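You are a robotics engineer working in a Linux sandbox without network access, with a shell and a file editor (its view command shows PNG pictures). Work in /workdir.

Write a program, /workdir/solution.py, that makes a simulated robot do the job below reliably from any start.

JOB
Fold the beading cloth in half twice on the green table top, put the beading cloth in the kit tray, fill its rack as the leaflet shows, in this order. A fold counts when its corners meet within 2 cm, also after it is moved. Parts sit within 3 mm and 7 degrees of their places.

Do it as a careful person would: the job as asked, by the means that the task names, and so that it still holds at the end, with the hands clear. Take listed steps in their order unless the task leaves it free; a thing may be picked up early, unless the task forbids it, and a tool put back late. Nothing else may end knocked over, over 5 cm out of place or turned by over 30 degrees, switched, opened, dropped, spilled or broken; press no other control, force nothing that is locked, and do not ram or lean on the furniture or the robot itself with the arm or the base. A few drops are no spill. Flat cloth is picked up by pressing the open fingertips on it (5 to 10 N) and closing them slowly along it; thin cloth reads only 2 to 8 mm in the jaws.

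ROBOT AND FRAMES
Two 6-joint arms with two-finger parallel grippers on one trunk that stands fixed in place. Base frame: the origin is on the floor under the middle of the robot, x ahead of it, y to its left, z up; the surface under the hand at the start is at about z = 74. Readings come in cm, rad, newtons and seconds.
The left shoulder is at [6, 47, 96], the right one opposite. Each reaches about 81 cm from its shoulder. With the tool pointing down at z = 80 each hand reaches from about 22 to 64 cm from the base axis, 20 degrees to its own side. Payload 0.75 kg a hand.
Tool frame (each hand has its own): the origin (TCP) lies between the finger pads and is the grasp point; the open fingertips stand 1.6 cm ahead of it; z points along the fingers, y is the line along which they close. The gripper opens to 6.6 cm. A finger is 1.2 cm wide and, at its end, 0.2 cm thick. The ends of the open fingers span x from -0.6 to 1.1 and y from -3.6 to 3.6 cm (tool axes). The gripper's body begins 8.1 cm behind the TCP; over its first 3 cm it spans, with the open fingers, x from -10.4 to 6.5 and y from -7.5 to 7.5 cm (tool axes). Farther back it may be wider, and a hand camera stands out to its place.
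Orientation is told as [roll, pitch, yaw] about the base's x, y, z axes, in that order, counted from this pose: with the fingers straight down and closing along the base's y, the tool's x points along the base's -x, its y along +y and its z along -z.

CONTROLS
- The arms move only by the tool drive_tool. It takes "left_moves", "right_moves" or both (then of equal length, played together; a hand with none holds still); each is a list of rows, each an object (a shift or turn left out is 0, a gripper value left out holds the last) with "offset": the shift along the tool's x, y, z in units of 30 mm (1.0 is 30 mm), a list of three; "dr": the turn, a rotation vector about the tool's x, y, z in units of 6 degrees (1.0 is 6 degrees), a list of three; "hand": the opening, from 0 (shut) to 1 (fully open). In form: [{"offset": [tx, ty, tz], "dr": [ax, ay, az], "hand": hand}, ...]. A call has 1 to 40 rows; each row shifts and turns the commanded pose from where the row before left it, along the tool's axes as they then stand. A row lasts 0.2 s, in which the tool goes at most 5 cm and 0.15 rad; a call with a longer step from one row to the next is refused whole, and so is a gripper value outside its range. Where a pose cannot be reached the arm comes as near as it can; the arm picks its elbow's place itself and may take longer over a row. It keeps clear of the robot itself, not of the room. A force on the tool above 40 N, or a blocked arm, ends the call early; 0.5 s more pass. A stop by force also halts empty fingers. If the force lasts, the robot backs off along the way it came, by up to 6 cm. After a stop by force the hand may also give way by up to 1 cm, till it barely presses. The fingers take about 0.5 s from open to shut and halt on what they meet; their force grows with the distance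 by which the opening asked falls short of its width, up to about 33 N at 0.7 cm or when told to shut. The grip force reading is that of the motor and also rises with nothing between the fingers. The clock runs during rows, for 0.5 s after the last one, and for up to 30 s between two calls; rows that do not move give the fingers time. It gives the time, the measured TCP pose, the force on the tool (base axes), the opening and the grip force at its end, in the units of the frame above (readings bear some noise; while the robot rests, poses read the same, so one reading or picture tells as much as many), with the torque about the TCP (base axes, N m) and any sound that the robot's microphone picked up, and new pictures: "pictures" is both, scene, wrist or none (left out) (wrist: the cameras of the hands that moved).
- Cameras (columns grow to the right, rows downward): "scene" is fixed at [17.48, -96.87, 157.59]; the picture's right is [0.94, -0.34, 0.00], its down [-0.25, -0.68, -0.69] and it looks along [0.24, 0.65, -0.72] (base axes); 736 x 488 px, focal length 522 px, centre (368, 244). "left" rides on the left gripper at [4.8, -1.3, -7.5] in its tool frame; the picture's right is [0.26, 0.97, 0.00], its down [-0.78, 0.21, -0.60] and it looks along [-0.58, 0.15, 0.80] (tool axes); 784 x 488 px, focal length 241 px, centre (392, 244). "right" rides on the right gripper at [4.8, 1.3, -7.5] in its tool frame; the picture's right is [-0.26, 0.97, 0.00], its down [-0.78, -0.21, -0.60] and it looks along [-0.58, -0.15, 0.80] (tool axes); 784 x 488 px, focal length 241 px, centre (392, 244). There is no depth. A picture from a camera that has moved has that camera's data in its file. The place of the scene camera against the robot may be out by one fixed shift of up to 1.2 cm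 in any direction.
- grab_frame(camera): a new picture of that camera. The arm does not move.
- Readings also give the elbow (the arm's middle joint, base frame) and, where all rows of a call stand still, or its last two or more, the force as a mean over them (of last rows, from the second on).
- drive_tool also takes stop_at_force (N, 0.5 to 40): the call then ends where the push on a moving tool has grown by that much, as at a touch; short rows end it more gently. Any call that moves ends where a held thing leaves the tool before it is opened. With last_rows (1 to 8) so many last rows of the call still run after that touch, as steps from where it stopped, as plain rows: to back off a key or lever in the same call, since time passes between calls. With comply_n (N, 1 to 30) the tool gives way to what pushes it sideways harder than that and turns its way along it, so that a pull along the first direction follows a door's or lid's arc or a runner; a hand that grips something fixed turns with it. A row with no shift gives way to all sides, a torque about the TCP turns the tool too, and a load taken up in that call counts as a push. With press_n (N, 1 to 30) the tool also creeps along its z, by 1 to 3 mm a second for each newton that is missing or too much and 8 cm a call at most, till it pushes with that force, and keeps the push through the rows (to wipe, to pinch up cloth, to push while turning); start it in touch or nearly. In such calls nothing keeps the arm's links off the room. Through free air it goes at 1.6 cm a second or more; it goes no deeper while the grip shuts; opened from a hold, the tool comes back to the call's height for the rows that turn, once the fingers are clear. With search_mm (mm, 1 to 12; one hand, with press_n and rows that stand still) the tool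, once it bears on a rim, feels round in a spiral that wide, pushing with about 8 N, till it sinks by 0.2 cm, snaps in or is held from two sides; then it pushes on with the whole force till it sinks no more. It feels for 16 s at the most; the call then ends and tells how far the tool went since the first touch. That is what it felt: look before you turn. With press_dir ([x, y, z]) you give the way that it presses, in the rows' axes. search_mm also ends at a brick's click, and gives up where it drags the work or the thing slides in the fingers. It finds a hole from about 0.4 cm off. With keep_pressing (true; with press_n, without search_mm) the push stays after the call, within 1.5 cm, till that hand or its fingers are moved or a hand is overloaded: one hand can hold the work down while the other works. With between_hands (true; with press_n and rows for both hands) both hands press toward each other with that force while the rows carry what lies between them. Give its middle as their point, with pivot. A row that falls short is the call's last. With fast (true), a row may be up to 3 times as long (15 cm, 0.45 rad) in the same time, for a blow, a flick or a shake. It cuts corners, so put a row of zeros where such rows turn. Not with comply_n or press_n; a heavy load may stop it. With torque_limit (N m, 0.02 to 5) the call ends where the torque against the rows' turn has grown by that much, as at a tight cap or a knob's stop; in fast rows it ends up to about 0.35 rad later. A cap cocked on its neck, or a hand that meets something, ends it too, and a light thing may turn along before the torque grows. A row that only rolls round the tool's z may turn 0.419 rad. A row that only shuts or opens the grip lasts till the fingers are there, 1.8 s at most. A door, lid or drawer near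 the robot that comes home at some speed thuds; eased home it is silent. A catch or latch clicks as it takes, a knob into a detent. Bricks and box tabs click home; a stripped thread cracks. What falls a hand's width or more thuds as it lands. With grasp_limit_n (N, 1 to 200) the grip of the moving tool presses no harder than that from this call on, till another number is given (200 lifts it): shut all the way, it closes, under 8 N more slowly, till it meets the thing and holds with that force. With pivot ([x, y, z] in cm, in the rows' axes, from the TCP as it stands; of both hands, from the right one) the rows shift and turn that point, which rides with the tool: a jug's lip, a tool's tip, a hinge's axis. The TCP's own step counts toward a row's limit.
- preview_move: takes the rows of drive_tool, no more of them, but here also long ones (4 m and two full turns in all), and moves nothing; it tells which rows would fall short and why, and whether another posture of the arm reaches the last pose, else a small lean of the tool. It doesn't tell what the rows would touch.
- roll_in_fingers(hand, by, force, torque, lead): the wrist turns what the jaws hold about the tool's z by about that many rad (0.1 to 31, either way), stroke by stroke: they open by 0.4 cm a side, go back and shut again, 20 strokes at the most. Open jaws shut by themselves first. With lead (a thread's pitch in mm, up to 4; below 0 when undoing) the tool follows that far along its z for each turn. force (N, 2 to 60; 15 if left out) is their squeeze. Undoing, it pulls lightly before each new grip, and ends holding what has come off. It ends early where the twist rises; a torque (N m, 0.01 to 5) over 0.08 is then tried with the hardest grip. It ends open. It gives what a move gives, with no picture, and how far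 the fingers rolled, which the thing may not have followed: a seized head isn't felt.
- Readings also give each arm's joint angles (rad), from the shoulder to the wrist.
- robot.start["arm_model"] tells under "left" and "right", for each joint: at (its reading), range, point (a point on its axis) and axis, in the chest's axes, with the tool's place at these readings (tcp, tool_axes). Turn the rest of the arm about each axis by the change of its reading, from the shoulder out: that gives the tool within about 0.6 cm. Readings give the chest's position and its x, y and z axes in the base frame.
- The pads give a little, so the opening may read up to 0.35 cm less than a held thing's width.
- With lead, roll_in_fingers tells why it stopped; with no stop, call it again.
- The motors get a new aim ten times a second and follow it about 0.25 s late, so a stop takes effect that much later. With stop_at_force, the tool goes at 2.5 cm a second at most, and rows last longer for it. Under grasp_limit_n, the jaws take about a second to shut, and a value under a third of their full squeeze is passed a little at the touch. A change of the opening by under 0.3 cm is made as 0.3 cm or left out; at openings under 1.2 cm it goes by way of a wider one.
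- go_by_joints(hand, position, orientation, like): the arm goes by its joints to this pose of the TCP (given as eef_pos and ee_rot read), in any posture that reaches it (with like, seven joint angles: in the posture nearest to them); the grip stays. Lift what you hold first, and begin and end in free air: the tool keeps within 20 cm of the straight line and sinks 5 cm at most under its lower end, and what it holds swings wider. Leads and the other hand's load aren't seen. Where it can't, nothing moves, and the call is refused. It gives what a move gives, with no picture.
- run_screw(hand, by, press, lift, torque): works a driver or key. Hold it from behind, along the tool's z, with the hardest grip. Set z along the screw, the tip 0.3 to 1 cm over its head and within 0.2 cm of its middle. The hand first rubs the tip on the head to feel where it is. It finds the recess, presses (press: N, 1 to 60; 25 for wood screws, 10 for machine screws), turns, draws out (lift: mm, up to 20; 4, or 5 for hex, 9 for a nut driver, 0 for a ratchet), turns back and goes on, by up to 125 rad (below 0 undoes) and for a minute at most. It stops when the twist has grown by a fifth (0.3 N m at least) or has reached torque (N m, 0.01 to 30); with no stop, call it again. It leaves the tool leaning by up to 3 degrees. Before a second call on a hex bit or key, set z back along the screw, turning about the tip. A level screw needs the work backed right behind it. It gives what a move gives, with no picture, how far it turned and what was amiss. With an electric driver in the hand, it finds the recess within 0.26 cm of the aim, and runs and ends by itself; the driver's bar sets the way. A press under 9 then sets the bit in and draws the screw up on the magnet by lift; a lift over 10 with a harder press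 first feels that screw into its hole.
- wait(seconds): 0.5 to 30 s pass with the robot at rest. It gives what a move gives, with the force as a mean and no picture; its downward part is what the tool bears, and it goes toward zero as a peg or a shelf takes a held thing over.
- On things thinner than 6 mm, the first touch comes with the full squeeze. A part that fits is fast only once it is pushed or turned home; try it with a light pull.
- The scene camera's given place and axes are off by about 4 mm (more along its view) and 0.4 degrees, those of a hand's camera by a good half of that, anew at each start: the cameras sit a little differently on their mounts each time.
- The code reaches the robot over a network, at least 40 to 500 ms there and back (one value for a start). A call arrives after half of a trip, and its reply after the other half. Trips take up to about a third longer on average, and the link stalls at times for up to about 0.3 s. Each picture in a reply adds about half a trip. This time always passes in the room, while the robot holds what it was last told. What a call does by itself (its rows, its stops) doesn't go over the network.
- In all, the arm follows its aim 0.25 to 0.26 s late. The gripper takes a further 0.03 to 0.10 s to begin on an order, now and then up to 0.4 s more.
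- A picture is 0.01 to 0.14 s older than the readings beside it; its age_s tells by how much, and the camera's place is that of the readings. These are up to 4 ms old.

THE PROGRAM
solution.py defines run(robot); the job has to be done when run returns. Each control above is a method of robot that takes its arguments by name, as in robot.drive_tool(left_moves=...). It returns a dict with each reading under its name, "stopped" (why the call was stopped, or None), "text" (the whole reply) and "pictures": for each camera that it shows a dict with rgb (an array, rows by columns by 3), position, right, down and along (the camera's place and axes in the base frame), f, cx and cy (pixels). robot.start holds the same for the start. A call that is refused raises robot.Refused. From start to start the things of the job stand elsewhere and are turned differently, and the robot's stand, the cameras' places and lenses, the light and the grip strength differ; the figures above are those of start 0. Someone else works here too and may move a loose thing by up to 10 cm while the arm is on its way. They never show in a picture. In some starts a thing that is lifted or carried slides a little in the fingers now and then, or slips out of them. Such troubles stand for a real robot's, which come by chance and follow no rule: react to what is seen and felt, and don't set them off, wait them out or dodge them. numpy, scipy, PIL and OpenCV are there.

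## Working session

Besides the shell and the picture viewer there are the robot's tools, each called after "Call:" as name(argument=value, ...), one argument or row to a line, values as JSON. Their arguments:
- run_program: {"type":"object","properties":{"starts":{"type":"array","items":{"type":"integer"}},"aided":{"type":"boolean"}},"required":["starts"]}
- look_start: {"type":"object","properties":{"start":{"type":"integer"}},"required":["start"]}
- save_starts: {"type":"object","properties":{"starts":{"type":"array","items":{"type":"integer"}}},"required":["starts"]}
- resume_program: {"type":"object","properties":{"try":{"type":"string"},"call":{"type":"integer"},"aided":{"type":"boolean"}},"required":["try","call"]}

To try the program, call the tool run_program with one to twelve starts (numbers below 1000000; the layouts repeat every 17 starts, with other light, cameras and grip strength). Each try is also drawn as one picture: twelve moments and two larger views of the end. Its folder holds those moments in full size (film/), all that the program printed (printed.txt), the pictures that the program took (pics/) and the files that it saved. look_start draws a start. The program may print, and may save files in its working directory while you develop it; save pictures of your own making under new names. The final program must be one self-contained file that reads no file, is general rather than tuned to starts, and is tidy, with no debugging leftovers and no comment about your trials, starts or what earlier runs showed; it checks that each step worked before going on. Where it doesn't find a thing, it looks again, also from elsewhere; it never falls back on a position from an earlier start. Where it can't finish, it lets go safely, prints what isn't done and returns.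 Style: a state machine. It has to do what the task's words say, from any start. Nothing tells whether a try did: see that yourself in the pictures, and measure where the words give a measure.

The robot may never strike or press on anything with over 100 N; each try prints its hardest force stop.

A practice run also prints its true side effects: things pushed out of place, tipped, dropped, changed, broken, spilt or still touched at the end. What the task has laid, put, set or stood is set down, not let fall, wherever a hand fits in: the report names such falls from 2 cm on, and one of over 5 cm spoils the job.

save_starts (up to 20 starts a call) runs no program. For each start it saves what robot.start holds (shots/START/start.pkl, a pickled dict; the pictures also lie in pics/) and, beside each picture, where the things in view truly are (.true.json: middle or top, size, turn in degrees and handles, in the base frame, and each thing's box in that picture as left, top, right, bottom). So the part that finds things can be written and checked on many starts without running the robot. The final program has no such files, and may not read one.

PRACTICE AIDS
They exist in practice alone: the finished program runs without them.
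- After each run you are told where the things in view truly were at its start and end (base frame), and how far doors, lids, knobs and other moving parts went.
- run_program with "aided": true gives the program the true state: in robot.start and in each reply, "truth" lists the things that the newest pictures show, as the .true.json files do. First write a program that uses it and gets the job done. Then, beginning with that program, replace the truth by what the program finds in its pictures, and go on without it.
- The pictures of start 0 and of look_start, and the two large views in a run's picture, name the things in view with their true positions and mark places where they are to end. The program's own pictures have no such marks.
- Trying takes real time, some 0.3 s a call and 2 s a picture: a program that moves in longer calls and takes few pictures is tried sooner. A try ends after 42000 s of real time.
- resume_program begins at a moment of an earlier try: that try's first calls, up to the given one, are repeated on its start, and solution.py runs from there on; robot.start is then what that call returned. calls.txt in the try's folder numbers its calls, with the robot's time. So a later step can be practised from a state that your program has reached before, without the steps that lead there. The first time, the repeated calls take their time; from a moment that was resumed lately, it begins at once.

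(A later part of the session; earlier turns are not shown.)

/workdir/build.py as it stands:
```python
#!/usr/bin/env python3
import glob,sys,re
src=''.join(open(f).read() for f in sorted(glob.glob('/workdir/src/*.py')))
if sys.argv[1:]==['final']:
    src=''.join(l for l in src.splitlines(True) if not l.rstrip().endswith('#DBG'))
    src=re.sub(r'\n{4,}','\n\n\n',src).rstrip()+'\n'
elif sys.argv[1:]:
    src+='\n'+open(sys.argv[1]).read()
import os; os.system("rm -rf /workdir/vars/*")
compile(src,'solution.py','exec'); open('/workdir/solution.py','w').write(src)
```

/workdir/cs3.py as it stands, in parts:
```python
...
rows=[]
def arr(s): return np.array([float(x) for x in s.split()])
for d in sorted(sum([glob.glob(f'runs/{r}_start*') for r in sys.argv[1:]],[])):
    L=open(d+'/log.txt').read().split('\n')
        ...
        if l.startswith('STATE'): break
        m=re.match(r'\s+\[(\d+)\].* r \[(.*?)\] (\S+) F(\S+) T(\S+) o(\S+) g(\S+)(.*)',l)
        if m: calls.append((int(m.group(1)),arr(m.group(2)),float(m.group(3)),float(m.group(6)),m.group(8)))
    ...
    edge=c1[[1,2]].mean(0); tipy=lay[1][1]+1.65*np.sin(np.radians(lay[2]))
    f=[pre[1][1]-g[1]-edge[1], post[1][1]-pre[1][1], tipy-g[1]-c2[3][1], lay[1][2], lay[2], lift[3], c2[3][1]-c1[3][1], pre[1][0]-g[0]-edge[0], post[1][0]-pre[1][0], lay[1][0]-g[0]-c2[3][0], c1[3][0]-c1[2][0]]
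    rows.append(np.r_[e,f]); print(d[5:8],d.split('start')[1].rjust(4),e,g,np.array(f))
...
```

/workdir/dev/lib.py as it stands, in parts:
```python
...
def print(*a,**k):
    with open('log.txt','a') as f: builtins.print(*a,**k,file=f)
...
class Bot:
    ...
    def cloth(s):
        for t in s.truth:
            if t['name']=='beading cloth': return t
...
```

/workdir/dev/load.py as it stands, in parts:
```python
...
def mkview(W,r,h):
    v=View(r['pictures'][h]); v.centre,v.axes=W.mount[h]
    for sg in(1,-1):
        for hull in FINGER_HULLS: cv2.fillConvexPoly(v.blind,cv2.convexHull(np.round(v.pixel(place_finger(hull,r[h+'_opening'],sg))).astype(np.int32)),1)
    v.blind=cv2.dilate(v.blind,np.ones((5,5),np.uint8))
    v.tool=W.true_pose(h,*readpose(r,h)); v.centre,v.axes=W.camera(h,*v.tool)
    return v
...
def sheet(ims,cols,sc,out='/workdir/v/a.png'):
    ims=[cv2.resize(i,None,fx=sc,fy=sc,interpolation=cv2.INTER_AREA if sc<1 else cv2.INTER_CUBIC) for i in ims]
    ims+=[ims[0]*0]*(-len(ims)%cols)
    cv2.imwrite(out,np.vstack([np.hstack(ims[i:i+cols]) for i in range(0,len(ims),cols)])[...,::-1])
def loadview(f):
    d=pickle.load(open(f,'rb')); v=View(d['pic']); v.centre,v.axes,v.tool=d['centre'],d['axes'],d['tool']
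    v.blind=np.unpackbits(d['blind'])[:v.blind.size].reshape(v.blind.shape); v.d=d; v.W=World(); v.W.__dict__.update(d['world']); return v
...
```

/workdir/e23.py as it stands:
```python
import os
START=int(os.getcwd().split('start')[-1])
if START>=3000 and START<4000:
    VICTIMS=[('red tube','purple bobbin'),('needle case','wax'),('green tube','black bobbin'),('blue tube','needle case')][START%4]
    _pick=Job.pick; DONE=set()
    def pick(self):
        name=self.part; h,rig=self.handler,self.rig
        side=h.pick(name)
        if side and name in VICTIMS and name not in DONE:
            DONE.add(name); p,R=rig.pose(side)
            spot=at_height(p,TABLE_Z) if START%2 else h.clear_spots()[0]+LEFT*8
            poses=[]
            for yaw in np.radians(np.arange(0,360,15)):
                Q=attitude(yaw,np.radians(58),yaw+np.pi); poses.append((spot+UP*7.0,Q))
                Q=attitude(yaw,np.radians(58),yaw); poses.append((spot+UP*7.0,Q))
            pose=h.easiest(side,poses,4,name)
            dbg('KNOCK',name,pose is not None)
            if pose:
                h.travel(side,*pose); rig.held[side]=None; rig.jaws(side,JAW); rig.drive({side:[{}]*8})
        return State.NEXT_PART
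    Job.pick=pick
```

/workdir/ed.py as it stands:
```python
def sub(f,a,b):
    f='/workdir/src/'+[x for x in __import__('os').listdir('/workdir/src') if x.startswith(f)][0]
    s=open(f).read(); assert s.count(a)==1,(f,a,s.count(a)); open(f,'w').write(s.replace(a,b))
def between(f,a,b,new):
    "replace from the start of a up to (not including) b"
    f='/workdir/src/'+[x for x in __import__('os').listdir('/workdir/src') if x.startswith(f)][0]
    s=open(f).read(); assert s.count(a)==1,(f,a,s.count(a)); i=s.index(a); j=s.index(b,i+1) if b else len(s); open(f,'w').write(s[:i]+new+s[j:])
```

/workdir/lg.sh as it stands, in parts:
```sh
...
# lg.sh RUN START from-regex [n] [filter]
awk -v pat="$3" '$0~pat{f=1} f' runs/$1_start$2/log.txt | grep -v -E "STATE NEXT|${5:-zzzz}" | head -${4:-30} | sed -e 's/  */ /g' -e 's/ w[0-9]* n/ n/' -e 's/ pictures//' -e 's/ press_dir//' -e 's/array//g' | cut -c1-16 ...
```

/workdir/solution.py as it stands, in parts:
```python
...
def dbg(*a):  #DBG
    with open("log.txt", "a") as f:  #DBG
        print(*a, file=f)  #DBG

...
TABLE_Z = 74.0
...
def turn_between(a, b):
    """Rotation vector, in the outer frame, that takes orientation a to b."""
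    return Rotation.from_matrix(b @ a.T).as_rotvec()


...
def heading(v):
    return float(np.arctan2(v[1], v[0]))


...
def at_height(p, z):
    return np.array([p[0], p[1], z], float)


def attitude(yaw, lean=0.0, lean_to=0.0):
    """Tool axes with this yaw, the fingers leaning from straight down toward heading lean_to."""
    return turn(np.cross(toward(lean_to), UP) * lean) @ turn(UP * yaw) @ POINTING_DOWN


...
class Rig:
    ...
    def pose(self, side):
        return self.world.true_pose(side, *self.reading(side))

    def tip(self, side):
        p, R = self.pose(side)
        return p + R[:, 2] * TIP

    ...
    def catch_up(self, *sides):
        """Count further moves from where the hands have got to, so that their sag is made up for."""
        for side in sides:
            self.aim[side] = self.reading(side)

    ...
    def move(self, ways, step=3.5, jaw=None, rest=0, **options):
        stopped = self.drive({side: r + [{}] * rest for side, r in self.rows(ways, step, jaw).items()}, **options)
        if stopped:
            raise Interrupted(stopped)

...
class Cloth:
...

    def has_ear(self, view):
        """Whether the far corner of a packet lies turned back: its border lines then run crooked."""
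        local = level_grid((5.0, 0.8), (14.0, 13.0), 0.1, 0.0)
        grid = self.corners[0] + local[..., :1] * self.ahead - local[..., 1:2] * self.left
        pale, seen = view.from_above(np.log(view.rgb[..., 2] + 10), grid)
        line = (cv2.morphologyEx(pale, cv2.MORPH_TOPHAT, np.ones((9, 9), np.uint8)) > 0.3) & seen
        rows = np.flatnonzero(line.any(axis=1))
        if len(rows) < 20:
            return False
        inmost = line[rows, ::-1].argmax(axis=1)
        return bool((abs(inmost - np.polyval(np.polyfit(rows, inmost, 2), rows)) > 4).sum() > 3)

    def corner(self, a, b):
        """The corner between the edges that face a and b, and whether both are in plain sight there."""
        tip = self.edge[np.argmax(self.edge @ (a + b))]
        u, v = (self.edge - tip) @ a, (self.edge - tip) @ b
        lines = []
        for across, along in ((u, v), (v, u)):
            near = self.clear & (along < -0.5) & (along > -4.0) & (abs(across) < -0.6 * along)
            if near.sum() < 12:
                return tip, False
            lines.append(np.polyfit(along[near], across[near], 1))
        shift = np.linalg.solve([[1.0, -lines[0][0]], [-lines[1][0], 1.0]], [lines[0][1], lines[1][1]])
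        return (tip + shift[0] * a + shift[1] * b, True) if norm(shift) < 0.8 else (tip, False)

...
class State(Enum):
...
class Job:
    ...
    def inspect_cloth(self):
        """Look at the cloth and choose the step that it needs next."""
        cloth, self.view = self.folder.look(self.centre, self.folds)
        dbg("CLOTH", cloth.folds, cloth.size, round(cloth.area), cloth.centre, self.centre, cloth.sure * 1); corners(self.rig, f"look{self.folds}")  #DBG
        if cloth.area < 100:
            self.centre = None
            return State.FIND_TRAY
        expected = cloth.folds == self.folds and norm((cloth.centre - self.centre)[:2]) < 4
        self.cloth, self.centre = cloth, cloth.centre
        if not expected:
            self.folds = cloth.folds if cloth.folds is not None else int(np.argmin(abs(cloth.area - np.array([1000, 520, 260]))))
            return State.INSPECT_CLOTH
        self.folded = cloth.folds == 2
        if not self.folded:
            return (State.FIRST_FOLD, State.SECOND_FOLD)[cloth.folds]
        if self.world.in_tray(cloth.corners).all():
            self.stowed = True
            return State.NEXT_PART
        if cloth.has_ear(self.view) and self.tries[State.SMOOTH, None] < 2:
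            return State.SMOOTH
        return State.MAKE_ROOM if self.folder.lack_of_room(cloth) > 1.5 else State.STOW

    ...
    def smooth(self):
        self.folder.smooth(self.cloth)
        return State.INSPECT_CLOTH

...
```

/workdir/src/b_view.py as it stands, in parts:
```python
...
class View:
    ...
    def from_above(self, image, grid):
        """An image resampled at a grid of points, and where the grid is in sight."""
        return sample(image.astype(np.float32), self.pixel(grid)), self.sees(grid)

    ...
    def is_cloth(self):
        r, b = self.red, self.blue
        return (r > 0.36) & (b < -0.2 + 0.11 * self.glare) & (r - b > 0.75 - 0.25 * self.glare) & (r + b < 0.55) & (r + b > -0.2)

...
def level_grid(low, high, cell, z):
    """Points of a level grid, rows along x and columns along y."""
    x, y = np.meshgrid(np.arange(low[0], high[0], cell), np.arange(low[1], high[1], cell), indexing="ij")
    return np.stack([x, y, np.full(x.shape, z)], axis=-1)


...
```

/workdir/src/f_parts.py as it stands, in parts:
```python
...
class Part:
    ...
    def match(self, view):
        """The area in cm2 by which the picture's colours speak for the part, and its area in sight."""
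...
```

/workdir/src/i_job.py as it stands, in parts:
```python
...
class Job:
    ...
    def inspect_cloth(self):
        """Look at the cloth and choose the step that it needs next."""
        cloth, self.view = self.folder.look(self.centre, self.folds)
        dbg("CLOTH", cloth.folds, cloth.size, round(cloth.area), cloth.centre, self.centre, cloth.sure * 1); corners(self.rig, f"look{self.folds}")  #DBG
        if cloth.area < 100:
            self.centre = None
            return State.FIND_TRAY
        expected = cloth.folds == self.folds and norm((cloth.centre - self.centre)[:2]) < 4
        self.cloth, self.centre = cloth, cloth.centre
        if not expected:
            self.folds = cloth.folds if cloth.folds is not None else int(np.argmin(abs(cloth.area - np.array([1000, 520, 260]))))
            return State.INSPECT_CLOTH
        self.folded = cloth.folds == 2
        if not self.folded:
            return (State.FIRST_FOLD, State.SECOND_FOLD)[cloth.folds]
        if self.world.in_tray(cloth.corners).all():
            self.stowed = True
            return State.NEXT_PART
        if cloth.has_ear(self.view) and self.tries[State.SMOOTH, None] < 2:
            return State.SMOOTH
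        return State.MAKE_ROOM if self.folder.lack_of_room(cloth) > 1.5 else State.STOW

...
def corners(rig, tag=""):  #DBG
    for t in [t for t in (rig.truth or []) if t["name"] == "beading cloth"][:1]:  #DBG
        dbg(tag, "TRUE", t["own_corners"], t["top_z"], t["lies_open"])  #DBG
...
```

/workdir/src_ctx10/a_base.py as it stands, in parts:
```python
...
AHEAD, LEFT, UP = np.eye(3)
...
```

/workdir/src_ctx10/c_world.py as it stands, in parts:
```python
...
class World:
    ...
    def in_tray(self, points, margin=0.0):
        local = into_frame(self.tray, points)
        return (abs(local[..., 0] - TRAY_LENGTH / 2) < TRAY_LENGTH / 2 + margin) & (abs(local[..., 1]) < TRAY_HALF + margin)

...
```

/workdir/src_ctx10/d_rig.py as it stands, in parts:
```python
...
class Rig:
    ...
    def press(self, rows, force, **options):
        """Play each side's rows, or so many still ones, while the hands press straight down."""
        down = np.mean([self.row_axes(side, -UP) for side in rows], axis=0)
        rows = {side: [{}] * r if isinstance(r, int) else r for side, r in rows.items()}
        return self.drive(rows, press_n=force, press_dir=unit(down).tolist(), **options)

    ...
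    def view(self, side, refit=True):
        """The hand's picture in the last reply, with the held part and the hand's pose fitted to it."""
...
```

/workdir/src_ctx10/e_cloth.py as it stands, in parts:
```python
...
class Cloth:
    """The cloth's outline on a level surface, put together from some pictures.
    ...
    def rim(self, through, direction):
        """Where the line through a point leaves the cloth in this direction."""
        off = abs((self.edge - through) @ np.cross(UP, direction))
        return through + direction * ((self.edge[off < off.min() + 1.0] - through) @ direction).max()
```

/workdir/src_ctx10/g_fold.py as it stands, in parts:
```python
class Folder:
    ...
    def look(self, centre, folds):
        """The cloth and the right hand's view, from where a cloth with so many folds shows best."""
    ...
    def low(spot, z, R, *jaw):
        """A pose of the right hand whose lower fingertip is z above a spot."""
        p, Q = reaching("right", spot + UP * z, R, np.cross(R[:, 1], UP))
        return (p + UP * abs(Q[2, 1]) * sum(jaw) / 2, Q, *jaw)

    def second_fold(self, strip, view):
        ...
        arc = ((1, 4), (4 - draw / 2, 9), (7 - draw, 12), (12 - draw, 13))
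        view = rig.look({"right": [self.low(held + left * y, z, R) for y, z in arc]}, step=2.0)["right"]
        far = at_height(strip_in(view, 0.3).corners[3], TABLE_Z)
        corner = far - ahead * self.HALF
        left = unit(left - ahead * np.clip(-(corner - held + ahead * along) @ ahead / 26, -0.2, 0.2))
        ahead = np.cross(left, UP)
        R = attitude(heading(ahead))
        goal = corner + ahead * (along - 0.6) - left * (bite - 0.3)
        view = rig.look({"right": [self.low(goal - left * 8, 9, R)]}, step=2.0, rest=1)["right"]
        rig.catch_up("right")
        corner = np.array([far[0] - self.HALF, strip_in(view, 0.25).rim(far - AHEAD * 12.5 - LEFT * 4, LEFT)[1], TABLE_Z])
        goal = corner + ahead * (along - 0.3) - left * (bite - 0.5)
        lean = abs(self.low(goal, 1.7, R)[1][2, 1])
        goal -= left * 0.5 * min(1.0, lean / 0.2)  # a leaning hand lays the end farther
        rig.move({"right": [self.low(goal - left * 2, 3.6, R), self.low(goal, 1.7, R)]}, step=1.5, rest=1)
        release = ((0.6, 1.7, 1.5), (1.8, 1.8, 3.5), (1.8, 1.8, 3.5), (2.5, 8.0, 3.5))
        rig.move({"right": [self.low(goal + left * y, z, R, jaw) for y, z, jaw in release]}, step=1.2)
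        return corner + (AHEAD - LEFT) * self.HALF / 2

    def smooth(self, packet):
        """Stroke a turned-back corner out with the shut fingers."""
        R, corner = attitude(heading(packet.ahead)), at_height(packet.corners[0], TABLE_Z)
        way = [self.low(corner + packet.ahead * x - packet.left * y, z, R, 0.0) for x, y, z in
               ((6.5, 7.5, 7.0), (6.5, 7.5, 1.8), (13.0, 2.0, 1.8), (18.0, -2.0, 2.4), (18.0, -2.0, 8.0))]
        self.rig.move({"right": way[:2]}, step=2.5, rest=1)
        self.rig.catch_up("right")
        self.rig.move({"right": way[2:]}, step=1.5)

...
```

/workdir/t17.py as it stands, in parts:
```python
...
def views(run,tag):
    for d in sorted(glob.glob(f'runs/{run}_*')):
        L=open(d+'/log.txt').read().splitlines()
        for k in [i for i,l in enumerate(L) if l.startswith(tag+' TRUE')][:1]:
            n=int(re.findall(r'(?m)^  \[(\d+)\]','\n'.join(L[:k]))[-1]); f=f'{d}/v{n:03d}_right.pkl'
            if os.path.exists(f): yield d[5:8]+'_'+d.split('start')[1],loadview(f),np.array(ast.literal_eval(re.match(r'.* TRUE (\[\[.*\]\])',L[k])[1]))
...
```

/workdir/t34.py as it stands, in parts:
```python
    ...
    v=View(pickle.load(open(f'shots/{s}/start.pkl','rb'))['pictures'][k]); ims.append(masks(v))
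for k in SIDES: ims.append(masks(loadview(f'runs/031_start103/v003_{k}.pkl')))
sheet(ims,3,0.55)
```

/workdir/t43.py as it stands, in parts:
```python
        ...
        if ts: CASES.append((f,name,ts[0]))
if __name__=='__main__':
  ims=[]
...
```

View /workdir/v/a.png

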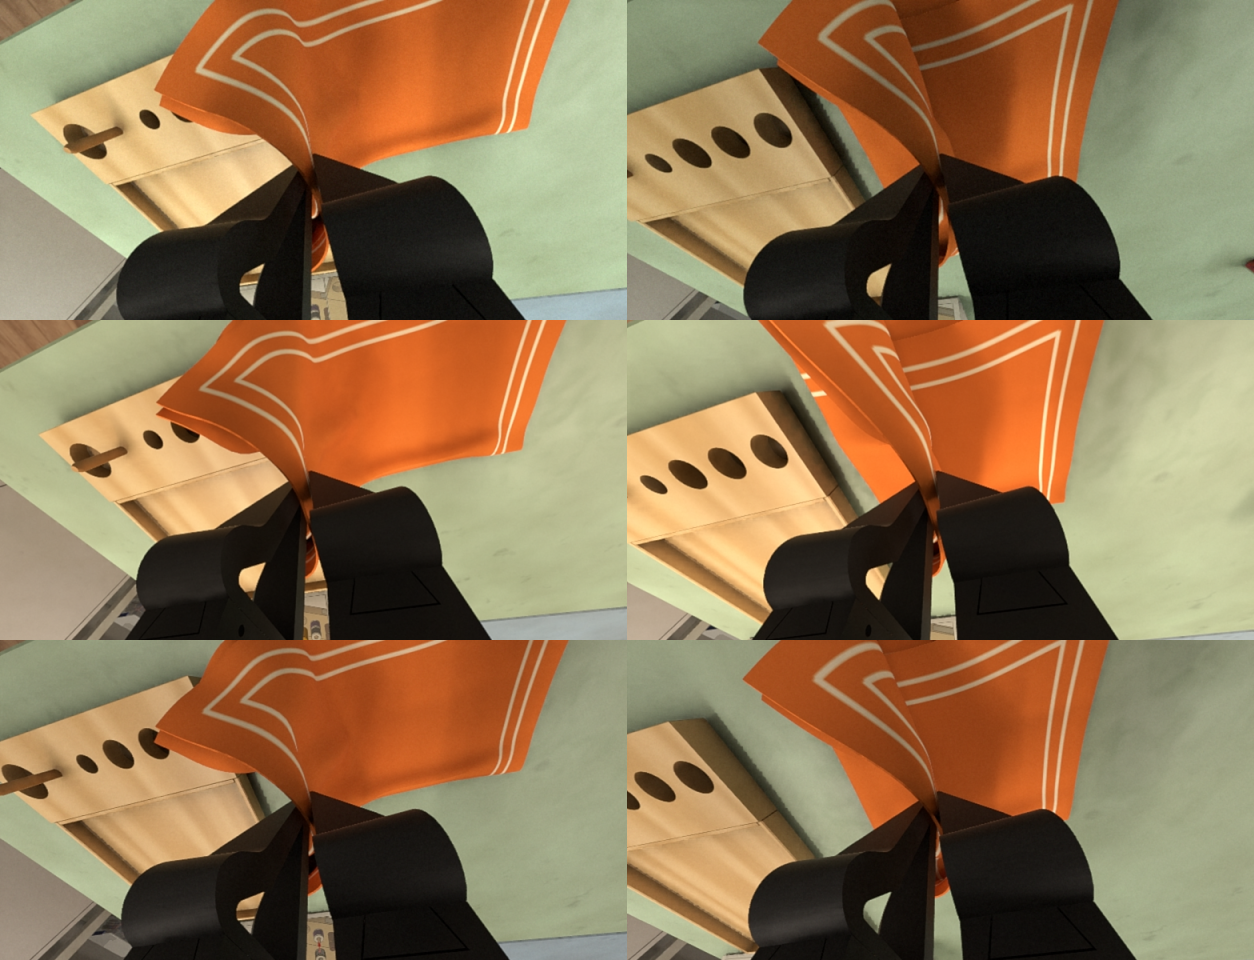

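```bash
cd /workdir && python3 - <<'E'
s=open('cs3.py').read()
a=s.index("    f=[pre[1][1]"); 
s=s[:a]+'''    v1,v2=loadview(f'{d}/v{lift[0]:03d}_right.pkl'),loadview(f'{d}/v{mid[0]:03d}_right.pkl')
    ctr=np.r_[c2[3][0]+8,c2[3][1]-12,74]; s1=Cloth([v1],ctr,74.3,span=28); far=s1.corners[3]
    s2=Cloth([v2],ctr,74.25,span=28); cy=s2.rim(far-AHEAD*12.5-LEFT*4,LEFT)[1]
    cy1=s1.rim(far-AHEAD*12.5-LEFT*4,LEFT)[1]
    def hemline(v):
        grid=level_grid((far[0]-20,cy-7.5),(far[0]-9,cy-4.0),0.05,74.3)
        pale,seen=v.from_above(np.log(v.rgb[...,2]+10),grid)
        top=cv2.morphologyEx(pale,cv2.MORPH_TOPHAT,np.ones((19,1),np.uint8))*seen
        xs=[grid[np.flatnonzero(c>0.25)[-1],0,0] for c in top.T if (c>0.25).any()]
        return np.median(xs) if xs else np.nan
    f=[c2[3][0]-c1[3][0], far[0]-16.2-g[0]-c2[3][0], lay[1][0]-(far[0]-16.2+8.9), hemline(v2)-g[0]-c2[3][0], cy-g[1]-c2[3][1], cy1-cy, tipy-cy, lay[1][2],lay[2], far[1]-cy]
    rows.append(np.r_[e,f]); print(d[5:8],d.split('start')[1].rjust(4),e,np.array(f))
R=np.array(rows); print('dx_drag farerr trackx hemline cyerr cy1-cy tip-cy z lean fary'); print('mean',np.nanmean(R,0)); print('sd',np.nanstd(R,0)); print(np.corrcoef(np.nan_to_num(R).T)[:2])
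'''
open('cs4.py','w').write(s)
E
OMP_NUM_THREADS=1 python3 cs4.py 031 035
```

```text
031  102 [0.2  0.75] [-0.2   0.25  0.45  3.85  0.5  -6.6  -3.35 77.26  0.    0.12]
031  104 [-0.2  0.9] [-0.3  -0.14  0.06  3.36  0.11 -5.55 -3.32 77.32  0.01  0.07]
031  105 [-0.15  0.3 ] [ 0.2   0.45  0.3   4.35  0.74 -5.4  -3.12 77.42 -0.13 -0.13]
031  106 [-0.25 -0.1 ] [-0.2  -0.55  0.16  3.05  0.21 -4.95 -3.43 77.06 -0.03  0.17]
031  107 [0.   0.95] [-0.2  -0.18  0.34  3.57  0.32 -7.35 -3.24 77.41 -0.4   0.03]
031  108 [0.  1.2] [-0.1  -0.17  0.46  3.55  0.58 -5.85 -3.49 77.67 10.07  0.11]
031  109 [-0.5   0.15] [-0.1  -0.3   0.25  3.35  0.08 -6.45 -3.25 77.3  -0.18  0.04]
031  112 [-0.85 -0.2 ] [-0.7  -0.25  0.    3.25  0.34 -7.95 -3.99 77.18 18.9   0.02]
031  113 [-0.05  0.55] [-0.2  -0.    0.54  3.55  0.1  -7.05 -3.48 77.63  9.94  0.54]
031  114 [-0.45  0.75] [ 0.   -0.1   0.2   3.5   0.12 -6.15 -3.14 77.38 -0.25  0.3 ]
031  115 [-0.3  0.2] [-0.2  -0.34  0.25  3.16 -0.28 -6.   -3.74 77.68 10.1   0.25]
035  102 [0.15 0.1 ] [-0.2   0.32  0.35  4.07  0.35 -5.25 -3.36 77.36 -0.08  0.29]
035  103 [0.05 0.75] [-0.1   0.18  0.32  3.68  0.46 -6.   -3.46 77.52 -0.1   0.23]
035  110 [-0.1  0.1] [ 0.   -0.33  0.45  3.32  0.3  -6.9  -3.3  77.44 -0.06  0.07]
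035  111 [-0.15  0.85] [-0.4  -0.58  0.43  3.22  0.2  -7.65 -3.33 77.35 -0.42 -0.38]
035  112 [-0.5  0. ] [-0.3  -0.36  0.16  3.19  0.38 -6.9  -4.2  77.23 19.32 -0.37]
035  115 [0.35 1.65] [-0.5  -0.41  0.5   3.19  0.3  -7.35 -3.66 77.79 10.05 -0.14]
035 2021 [-0.45  0.3 ] [-0.2  -0.36  0.12  3.09  0.11 -6.   -3.37 77.18 -0.1  -0.02]
035 2032 [0.5  0.65] [-0.2  -0.25  0.37  3.25  0.37 -4.65 -3.55 77.39 -0.3   0.05]
035 3001 [0.35 0.55] [-0.5   0.03  0.26  3.48  0.43 -4.35 -3.53 77.37 -0.46 -0.42]
035 3002 [-1.1  -0.25] [-0.6  -0.33 -0.22  3.17  0.04 -6.3  -3.66 77.3  21.34 -0.68]
035 3003 [-0.15 -0.4 ] [ 0.   -0.11  0.29  3.54  0.6  -7.35 -4.32 77.19  9.24 -0.07]
dx_drag farerr trackx hemline cyerr cy1-cy tip-cy z lean fary
mean [-0.16  0.44 -0.23 -0.16  0.27  3.44  0.29 -6.27 -3.51 77.38  4.84  0.  ]
sd [0.37 0.5  0.21 0.27 0.18 0.32 0.22 0.97 0.31 0.18 7.26 0.27]
[[ 1.    0.59  0.24  0.33  0.78  0.33  0.4   0.34  0.21  0.41 -0.55  0.28]
 [ 0.59  1.   -0.01  0.04  0.54  0.08  0.09 -0.    0.42  0.64 -0.32  0.15]]
```

```bash
cd /workdir && awk '/STATE SECOND/{f=1} /STATE (MAKE|STOW)/{f=0} f' runs/035_start3000/log.txt | grep -v -E "settle|view" | sed -e 's/  */ /g' -e 's/ w[0-9]* n/ n/' -e 's/ l \[.*//' -e 's/ pictures//' -e 's/ press_dir//' -e 's/ t[0-9.]* n/ n/'| cut -c1-150 | tail -15; ls runs/035_start3000/ | grep -E "v0[23]"; python3 - <<'E'
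exec(open('dev/load.py').read())
fs=[f for f in sorted(glob.glob('runs/035_start3000/v0[23]*_right.pkl'))][:4]
sheet([loadview(f).d['pic']['rgb'][:400] for f in fs],2,0.8)
E
```

```text
 [21] n12 r [ 37.82 -16.29 87.58] -0.81 F0.1 T-0.07 o0.28 g24.6 
 [22] n6 r [36.92 -8.04 83.49] -0.85 F0.2 T-0.06 o0.28 g24.7 
 [23] n9 r [37.77 0.6 77.37] -0.23 F2.1 T-0.09 o0.28 g24.9 
 [24] n9 r [37.39 2.97 82.27] 6.67 F-4.1 T-0.05 o3.47 g0.0 
STATE INSPECT_CLOTH 
 [25] n6 r [36.29 -3.72 92.62] -0.56 F0.1 T-0.09 o6.58 g0.1 
CLOTH 2 [17.04 16.2 ] 252 [36.42 -3.38 74.8 ] [36.76 -4.19 74. ] [1 1 1 0]
look2 TRUE [[28.6, 4.6, 74.2], [28.4, 4.6, 74.4], [31.4, -3.5, 77.2], [28.8, 3.7, 74.1]] 77.2 0.27
STATE SMOOTH 
 [26] n9 r [35.7 -2.46 77.87] 0.39 F3.1 T0.07 o0.0 g18.8 
 [27] n17 r [45.63 5.6 80.6 ] 35.50 F-4.9 T-0.08 o0.0 g18.6 
STATE INSPECT_CLOTH 
 [28] n8 r [36.1 -3.47 94.32] 0.41 F-0.3 T-0.09 o6.61 g0.0 
CLOTH 2 [16.97 16.46] 255 [36.42 -3.39 74.8 ] [36.42 -3.38 74.8 ] [1 1 1 0]
look2 TRUE [[28.6, 4.6, 74.2], [28.4, 4.6, 74.4], [28.6, 4.3, 74.6], [28.8, 3.7, 74.1]] 77.2 0.27
v021_right.pkl
v022_right.pkl
v025_right.pkl
v028_right.pkl
v033_right.pkl
```

View /workdir/v/a.png

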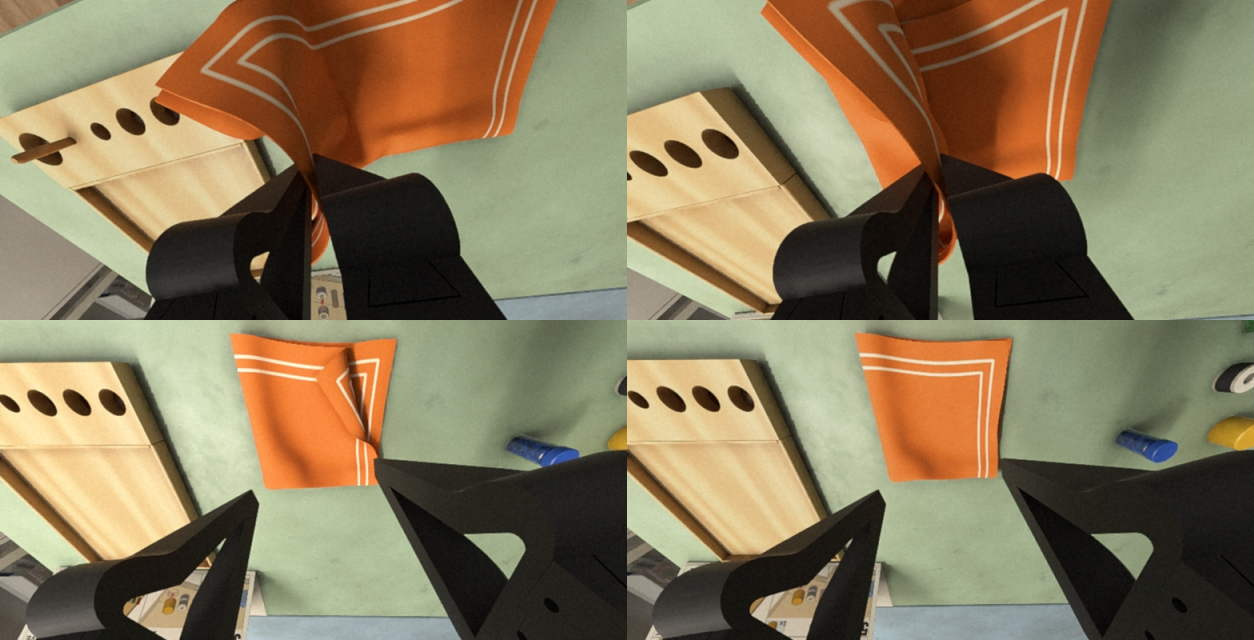

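```bash
cd /workdir && cat > t45.py <<'E'
exec(open('dev/load.py').read())
import re
def packets(*runs):
  for d in sorted(sum([glob.glob(f'runs/{r}_start*') for r in runs],[])):
    if d.endswith('031_start103'): continue
    n=None; st=''; done=set()
    for l in open(d+'/log.txt'):
        if l.startswith('STATE') and 'INSPECT' not in l: st=l.split()[1][:4]
        m=re.match(r'\s+\[(\d+)\]',l)
        if m: n=int(m.group(1))
        m=re.match(r'CLOTH 2 \[.*?\] \d+ \[(.*?)\]',l)
        if m and st not in done:
            done.add(st); v=loadview(f'{d}/v{n:03d}_right.pkl'); c=np.array([float(x) for x in m.group(1).split()])
            yield d[5:8]+d.split('start')[1]+st,v,Cloth([v],c,c[2],span=26)
def lines(self,view):
    local = level_grid((-0.5, -0.5), (17.0, 17.0), 0.1, 0.0)
    grid = self.corners[0] + local[..., :1] * self.ahead - local[..., 1:2] * self.left
    pale, seen = view.from_above(np.log(view.rgb[..., 2] + 10), grid)
    line = (cv2.morphologyEx(pale, cv2.MORPH_TOPHAT, np.ones((9, 9), np.uint8)) > 0.3) & seen
    return line,seen,view.from_above(view.rgb,grid)[0]
if __name__=='__main__':
  ims=[]
  for tag,v,c in packets('035'):
    if 'MAKE' in tag: continue
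    line,seen,rgb=lines(c,v); im=rgb.astype(np.uint8); im[line]=(0,0,255); im[~seen]//=3
    ims.append(cv2.putText(im,tag[3:],(50,120),0,0.5,(0,0,0),1))
  sheet(ims[:24],8,1)
E
OMP_NUM_THREADS=1 python3 t45.py
```

```text
(no output)
```

View /workdir/v/a.png

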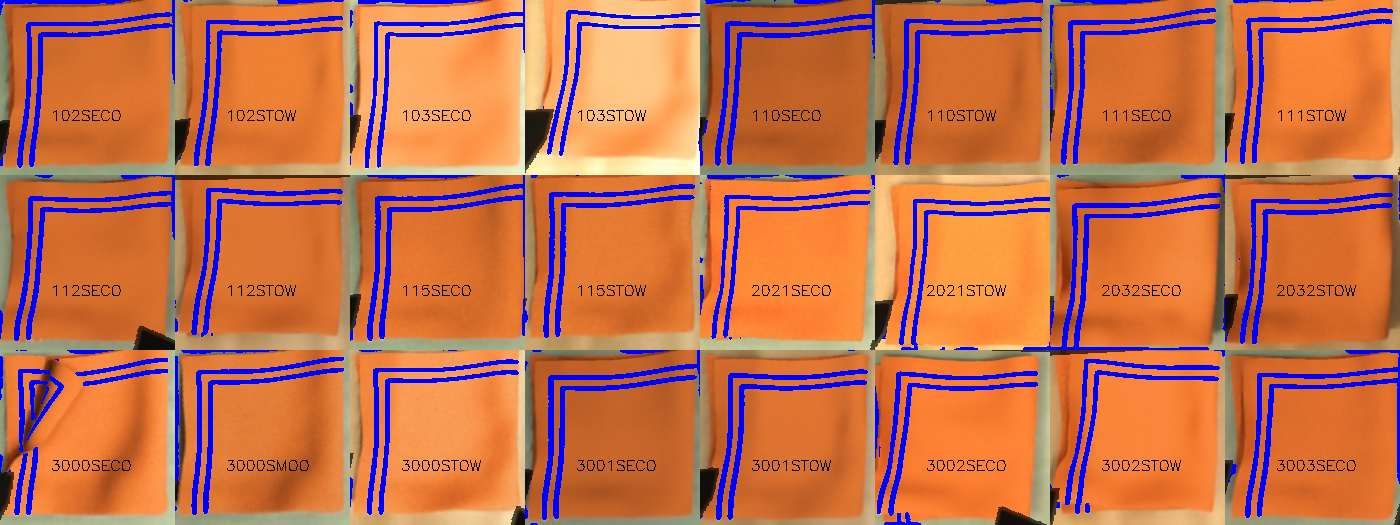

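```bash
cd /workdir && python3 - <<'E'
from ed import *
between('e','''    def has_ear(self, view):''','''    def corner(self, a, b):''','''    def ear(self, view):
        """Which corner of a packet lies turned back, so that its border lines run crooked: near, far or None."""
        local = level_grid((0.5, 0.5), (14.0, 14.0), 0.1, 0.0)
        grid = self.corners[0] + local[..., :1] * self.ahead - local[..., 1:2] * self.left
        pale, seen = view.from_above(np.log(view.rgb[..., 2] + 10), grid)
        line = (cv2.morphologyEx(pale, cv2.MORPH_TOPHAT, np.ones((9, 9), np.uint8)) > 0.3) & seen
        for corner, band in (("near", line[:70, 48:].T), ("far", line[45:, 3:125])):
            rows = np.flatnonzero(band.any(axis=1))
            if len(rows) > 20:
                inmost = band[rows, ::-1].argmax(axis=1)
                astray = abs(inmost - np.polyval(np.polyfit(rows, inmost, 2), rows)) > 4
                if astray.sum() > 3 or rows[-1] - len(rows) > 6:
                    return corner
        return None

''')
between('g','''    def smooth(self, packet):''','''        self.rig.move({"right": way[:2]}''','''    def smooth(self, packet, ear):
        """Stroke the near or the far corner out with the shut fingers."""
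        R, corner = attitude(heading(packet.ahead)), at_height(packet.corners[0], TABLE_Z)
        middle, outward = corner + packet.ahead * self.HALF / 2, packet.ahead * (1 if ear == "far" else -1)
        way = [self.low(middle + outward * x - packet.left * y, z, R, 0.0) for x, y, z in
               ((-1.6, 8.5, 7.0), (-1.6, 8.5, 1.8), (4.9, 2.0, 1.8), (9.9, -2.0, 2.4), (9.9, -2.0, 8.0))]
''')
sub('i','''        if cloth.has_ear(self.view) and self.tries[State.SMOOTH, None] < 2:''','''        if cloth.ear(self.view) and self.tries[State.SMOOTH, None] < 3:''')
sub('i','''self.folder.smooth(self.cloth)''','''self.folder.smooth(self.cloth, self.cloth.ear(self.view))''')
between('g','''        goal = corner + ahead * (along - 0.3) - left * (bite - 0.5)''','''        release = ((0.6, 1.7, 1.5)''','''        goal = corner + ahead * (along - 0.05) - left * (bite - 0.5)
        for short, z in ((2.5, 4.0), (0.9, 2.4), (0.0, 1.7)):  # each step makes up for the lag of the one before
            rig.catch_up("right")
            rig.move({"right": [self.low(goal - left * short, z, R)]}, step=1.5, rest=1)
        dbg("LAID", rig.tip("right") - goal, np.degrees(turn_between(self.low(goal, 1.7, R)[1], rig.pose("right")[1])), "bite %.2f" % bite)  #DBG
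''')
sub('g','''        view = rig.look({"right": [self.low(goal - left * 8, 9, R)]}, step=2.0, rest=1)["right"]
        rig.catch_up("right")
''','''        view = rig.look({"right": [self.low(goal - left * 8, 9, R)]}, step=2.0, rest=1)["right"]
''')
E
cat > t46.py <<'E'
from t45 import *
print([(t,c.ear(v)) for t,v,c in packets('031','035') if c.ear(v)])
E
OMP_NUM_THREADS=1 python3 t46.py; sed -n '/def second_fold/,/def smooth/p' src/g_fold.py | tail -22; cat smoke.py | head -30; sed -n 306p solution.py
```

```text
[('031112MAKE', 'far'), ('031112STOW', 'far'), ('031115MAKE', 'far'), ('031115SMOO', 'far'), ('031115STOW', 'far'), ('0353000SECO', 'near')]
        held = at_height(rig.tip("right"), TABLE_Z)
        draw = max(0.0, held[1] + CLOTH_SIDE - bite - max(self.world.tray[1] + TRAY_HALF + 17.5, 0.0))
        arc = ((1, 4), (4 - draw / 2, 9), (7 - draw, 12), (12 - draw, 13))
        view = rig.look({"right": [self.low(held + left * y, z, R) for y, z in arc]}, step=2.0)["right"]
        far = at_height(strip_in(view, 0.3).corners[3], TABLE_Z)
        corner = far - ahead * self.HALF
        left = unit(left - ahead * np.clip(-(corner - held + ahead * along) @ ahead / 26, -0.2, 0.2))
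        ahead = np.cross(left, UP)
        R = attitude(heading(ahead))
        goal = corner + ahead * (along - 0.6) - left * (bite - 0.3)
        view = rig.look({"right": [self.low(goal - left * 8, 9, R)]}, step=2.0, rest=1)["right"]
        corner = np.array([far[0] - self.HALF, strip_in(view, 0.25).rim(far - AHEAD * 12.5 - LEFT * 4, LEFT)[1], TABLE_Z])
        goal = corner + ahead * (along - 0.05) - left * (bite - 0.5)
        for short, z in ((2.5, 4.0), (0.9, 2.4), (0.0, 1.7)):  # each step makes up for the lag of the one before
            rig.catch_up("right")
            rig.move({"right": [self.low(goal - left * short, z, R)]}, step=1.5, rest=1)
        dbg("LAID", rig.tip("right") - goal, np.degrees(turn_between(self.low(goal, 1.7, R)[1], rig.pose("right")[1])), "bite %.2f" % bite)  #DBG
        release = ((0.6, 1.7, 1.5), (1.8, 1.8, 3.5), (1.8, 1.8, 3.5), (2.5, 8.0, 3.5))
        rig.move({"right": [self.low(goal + left * y, z, R, jaw) for y, z, jaw in release]}, step=1.2)
        return corner + (AHEAD - LEFT) * self.HALF / 2

    def smooth(self, packet, ear):
# replays a start's first reply for every call: catches crashes on the way into the job
import os,pickle,sys
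os.makedirs('/tmp/smoke_start3000',exist_ok=True); os.chdir('/tmp/smoke_start3000'); os.system('rm -f *')
exec(open('/workdir/solution.py').read())
class Fake:
    class Refused(Exception): pass
    def __init__(s): s.start=pickle.load(open('/workdir/shots/0/start.pkl','rb')); s.r=dict(s.start); s.n=0
    def drive_tool(s,**k):
        s.n+=1
        if s.n>14: raise SystemExit('smoke ok')
        s.r=dict(s.r)
        for side in SIDES:
            R=Rotation.from_euler('xyz',s.r[side+'_ee_rot']).as_matrix()@POINTING_DOWN; p=np.array(s.r[side+'_eef_pos'])
            for row in k.get(side+'_moves',[]): p,R=p+R@row.get('offset',(0,0,0))*3,R@turn(np.radians(row.get('dr',(0,0,0)))*6)
            s.r[side+'_eef_pos']=p.tolist(); s.r[side+'_ee_rot']=Rotation.from_matrix(R@POINTING_DOWN).as_euler('xyz').tolist()
        return s.r
try: run(Fake())
finally: os.system('grep -E "STATE|CRASH|SHORT" log.txt | cut -c1-400 | head -12')
        return (self.red > 0.085) & (self.red < 0.4) & (self.blue < 0.08 + 0.08 * self.glare) & (self.rgb[..., 1] > 0.4 * self.level)
```

```bash
cd /workdir && grep -h -B1 "^CLOTH 2" runs/035_start*/log.txt | grep "view right" | awk '{print $7}' | sort -n | head -5 | tr '\n' ' '; python3 - <<'E'
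from ed import *
sub('b','''        return (self.red > 0.085) & (self.red < 0.4) & (self.blue < 0.08 + 0.08 * self.glare) & (self.rgb[..., 1] > 0.4 * self.level)''',
'''        r, b = self.red, self.blue
        return (r > 0.085) & (r < 0.4) & (b < 0.08 + 0.08 * self.glare) & (self.rgb[..., 1] > 0.4 * self.level)''')
sub('i','''        if self.world.in_tray(cloth.corners).all():''','''        if self.view.tray_share < 0.3 and self.tries[State.FIND_TRAY, None] < 4:
            return State.FIND_TRAY
        if self.world.in_tray(cloth.corners).all():''')
E
./build.py e23.py && python3 lint.py; OMP_NUM_THREADS=1 python3 smoke.py
```

```text
0.00 0.00 0.00 0.00 0.32 no attr world __dict__ 783
unused ['info', 'pairs', 'why']
long []
STATE CALIBRATE 
STATE FIND_TRAY 
STATE FIND_TRAY 
STATE FIND_TRAY 
STATE FIND_TRAY 
STATE FIND_TRAY 
STATE FIND_TRAY 
STATE FIND_TRAY 
Stopping: the step 'find tray' keeps failing.
Not done: fold the cloth twice, put the cloth in the tray, put the red tube in the rack, put the green tube in the rack, put the blue tube in the rack, put the needle case in the rack, put the purple bobbin in the rack, put the black bobbin in the rack, put the wax in the rack.
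```

```bash
cd /workdir && for f in runs/035_start*/log.txt; do grep -B1 "^CLOTH 2" $f | grep "view right" | awk -v f=${f:14:4} '$7<0.7{print f,$0}' | cut -c1-70; done; grep -B3 -A3 "view right (.*) 0 0.00" runs/035_start2021/log.txt | grep -A2 -B4 "^CLOTH 2" | cut -c1-140 | head -20
```

```text
103/      view right (44, 44, 51) 7 0.32 [0.04 0.02 0.04] [-0.06  0.  
103/      view right (16, 16, 79) 0 0.57 [ 0.09 -0.29 -0.09] [-0.05 -0
110/      view right (51, 51, 56) 13 0.56 [-0.07  0.07 -0.02] [-0.08 -
112/      view right (83, 83, 93) 0 0.00 [-0.04  0.01 -0.08] [ 0.07 -0
115/      view right (67, 67, 69) 0 0.00 [-0.06 -0.06 -0.12] [ 0.12  0
2032      view right (40, 40, 47) 6 0.36 [-0.08  0.05 -0.04] [-0.05  0
3002      view right (94, 94, 104) 0 0.00 [-0.08  0.04  0.  ] [ 0.15  
3003      view right (53, 53, 62) 0 0.00 [ 0.05 -0.03  0.01] [-0.13 -0
```

```bash
cd /workdir && python3 - <<'E'
from ed import *
sub('i','''        if self.view.tray_share < 0.3 and self.tries[State.FIND_TRAY, None] < 4:
            return State.FIND_TRAY
        if self.world.in_tray(cloth.corners).all():
            self.stowed = True
            return State.NEXT_PART
''','''        if self.world.in_tray(cloth.corners).all():
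            self.stowed = self.view.tray_share > 0.3 or self.tries[State.FIND_TRAY, None] > 3
            return State.NEXT_PART if self.stowed else State.FIND_TRAY
''')
E
./build.py e23.py && python3 lint.py; OMP_NUM_THREADS=1 python3 smoke.py | tail -2 | cut -c1-100
```

```text
no attr world __dict__ 783
unused ['info', 'pairs', 'why']
long []
Stopping: the step 'find tray' keeps failing.
Not done: fold the cloth twice, put the cloth in the tray, put the red tube in the rack, put the gre
```

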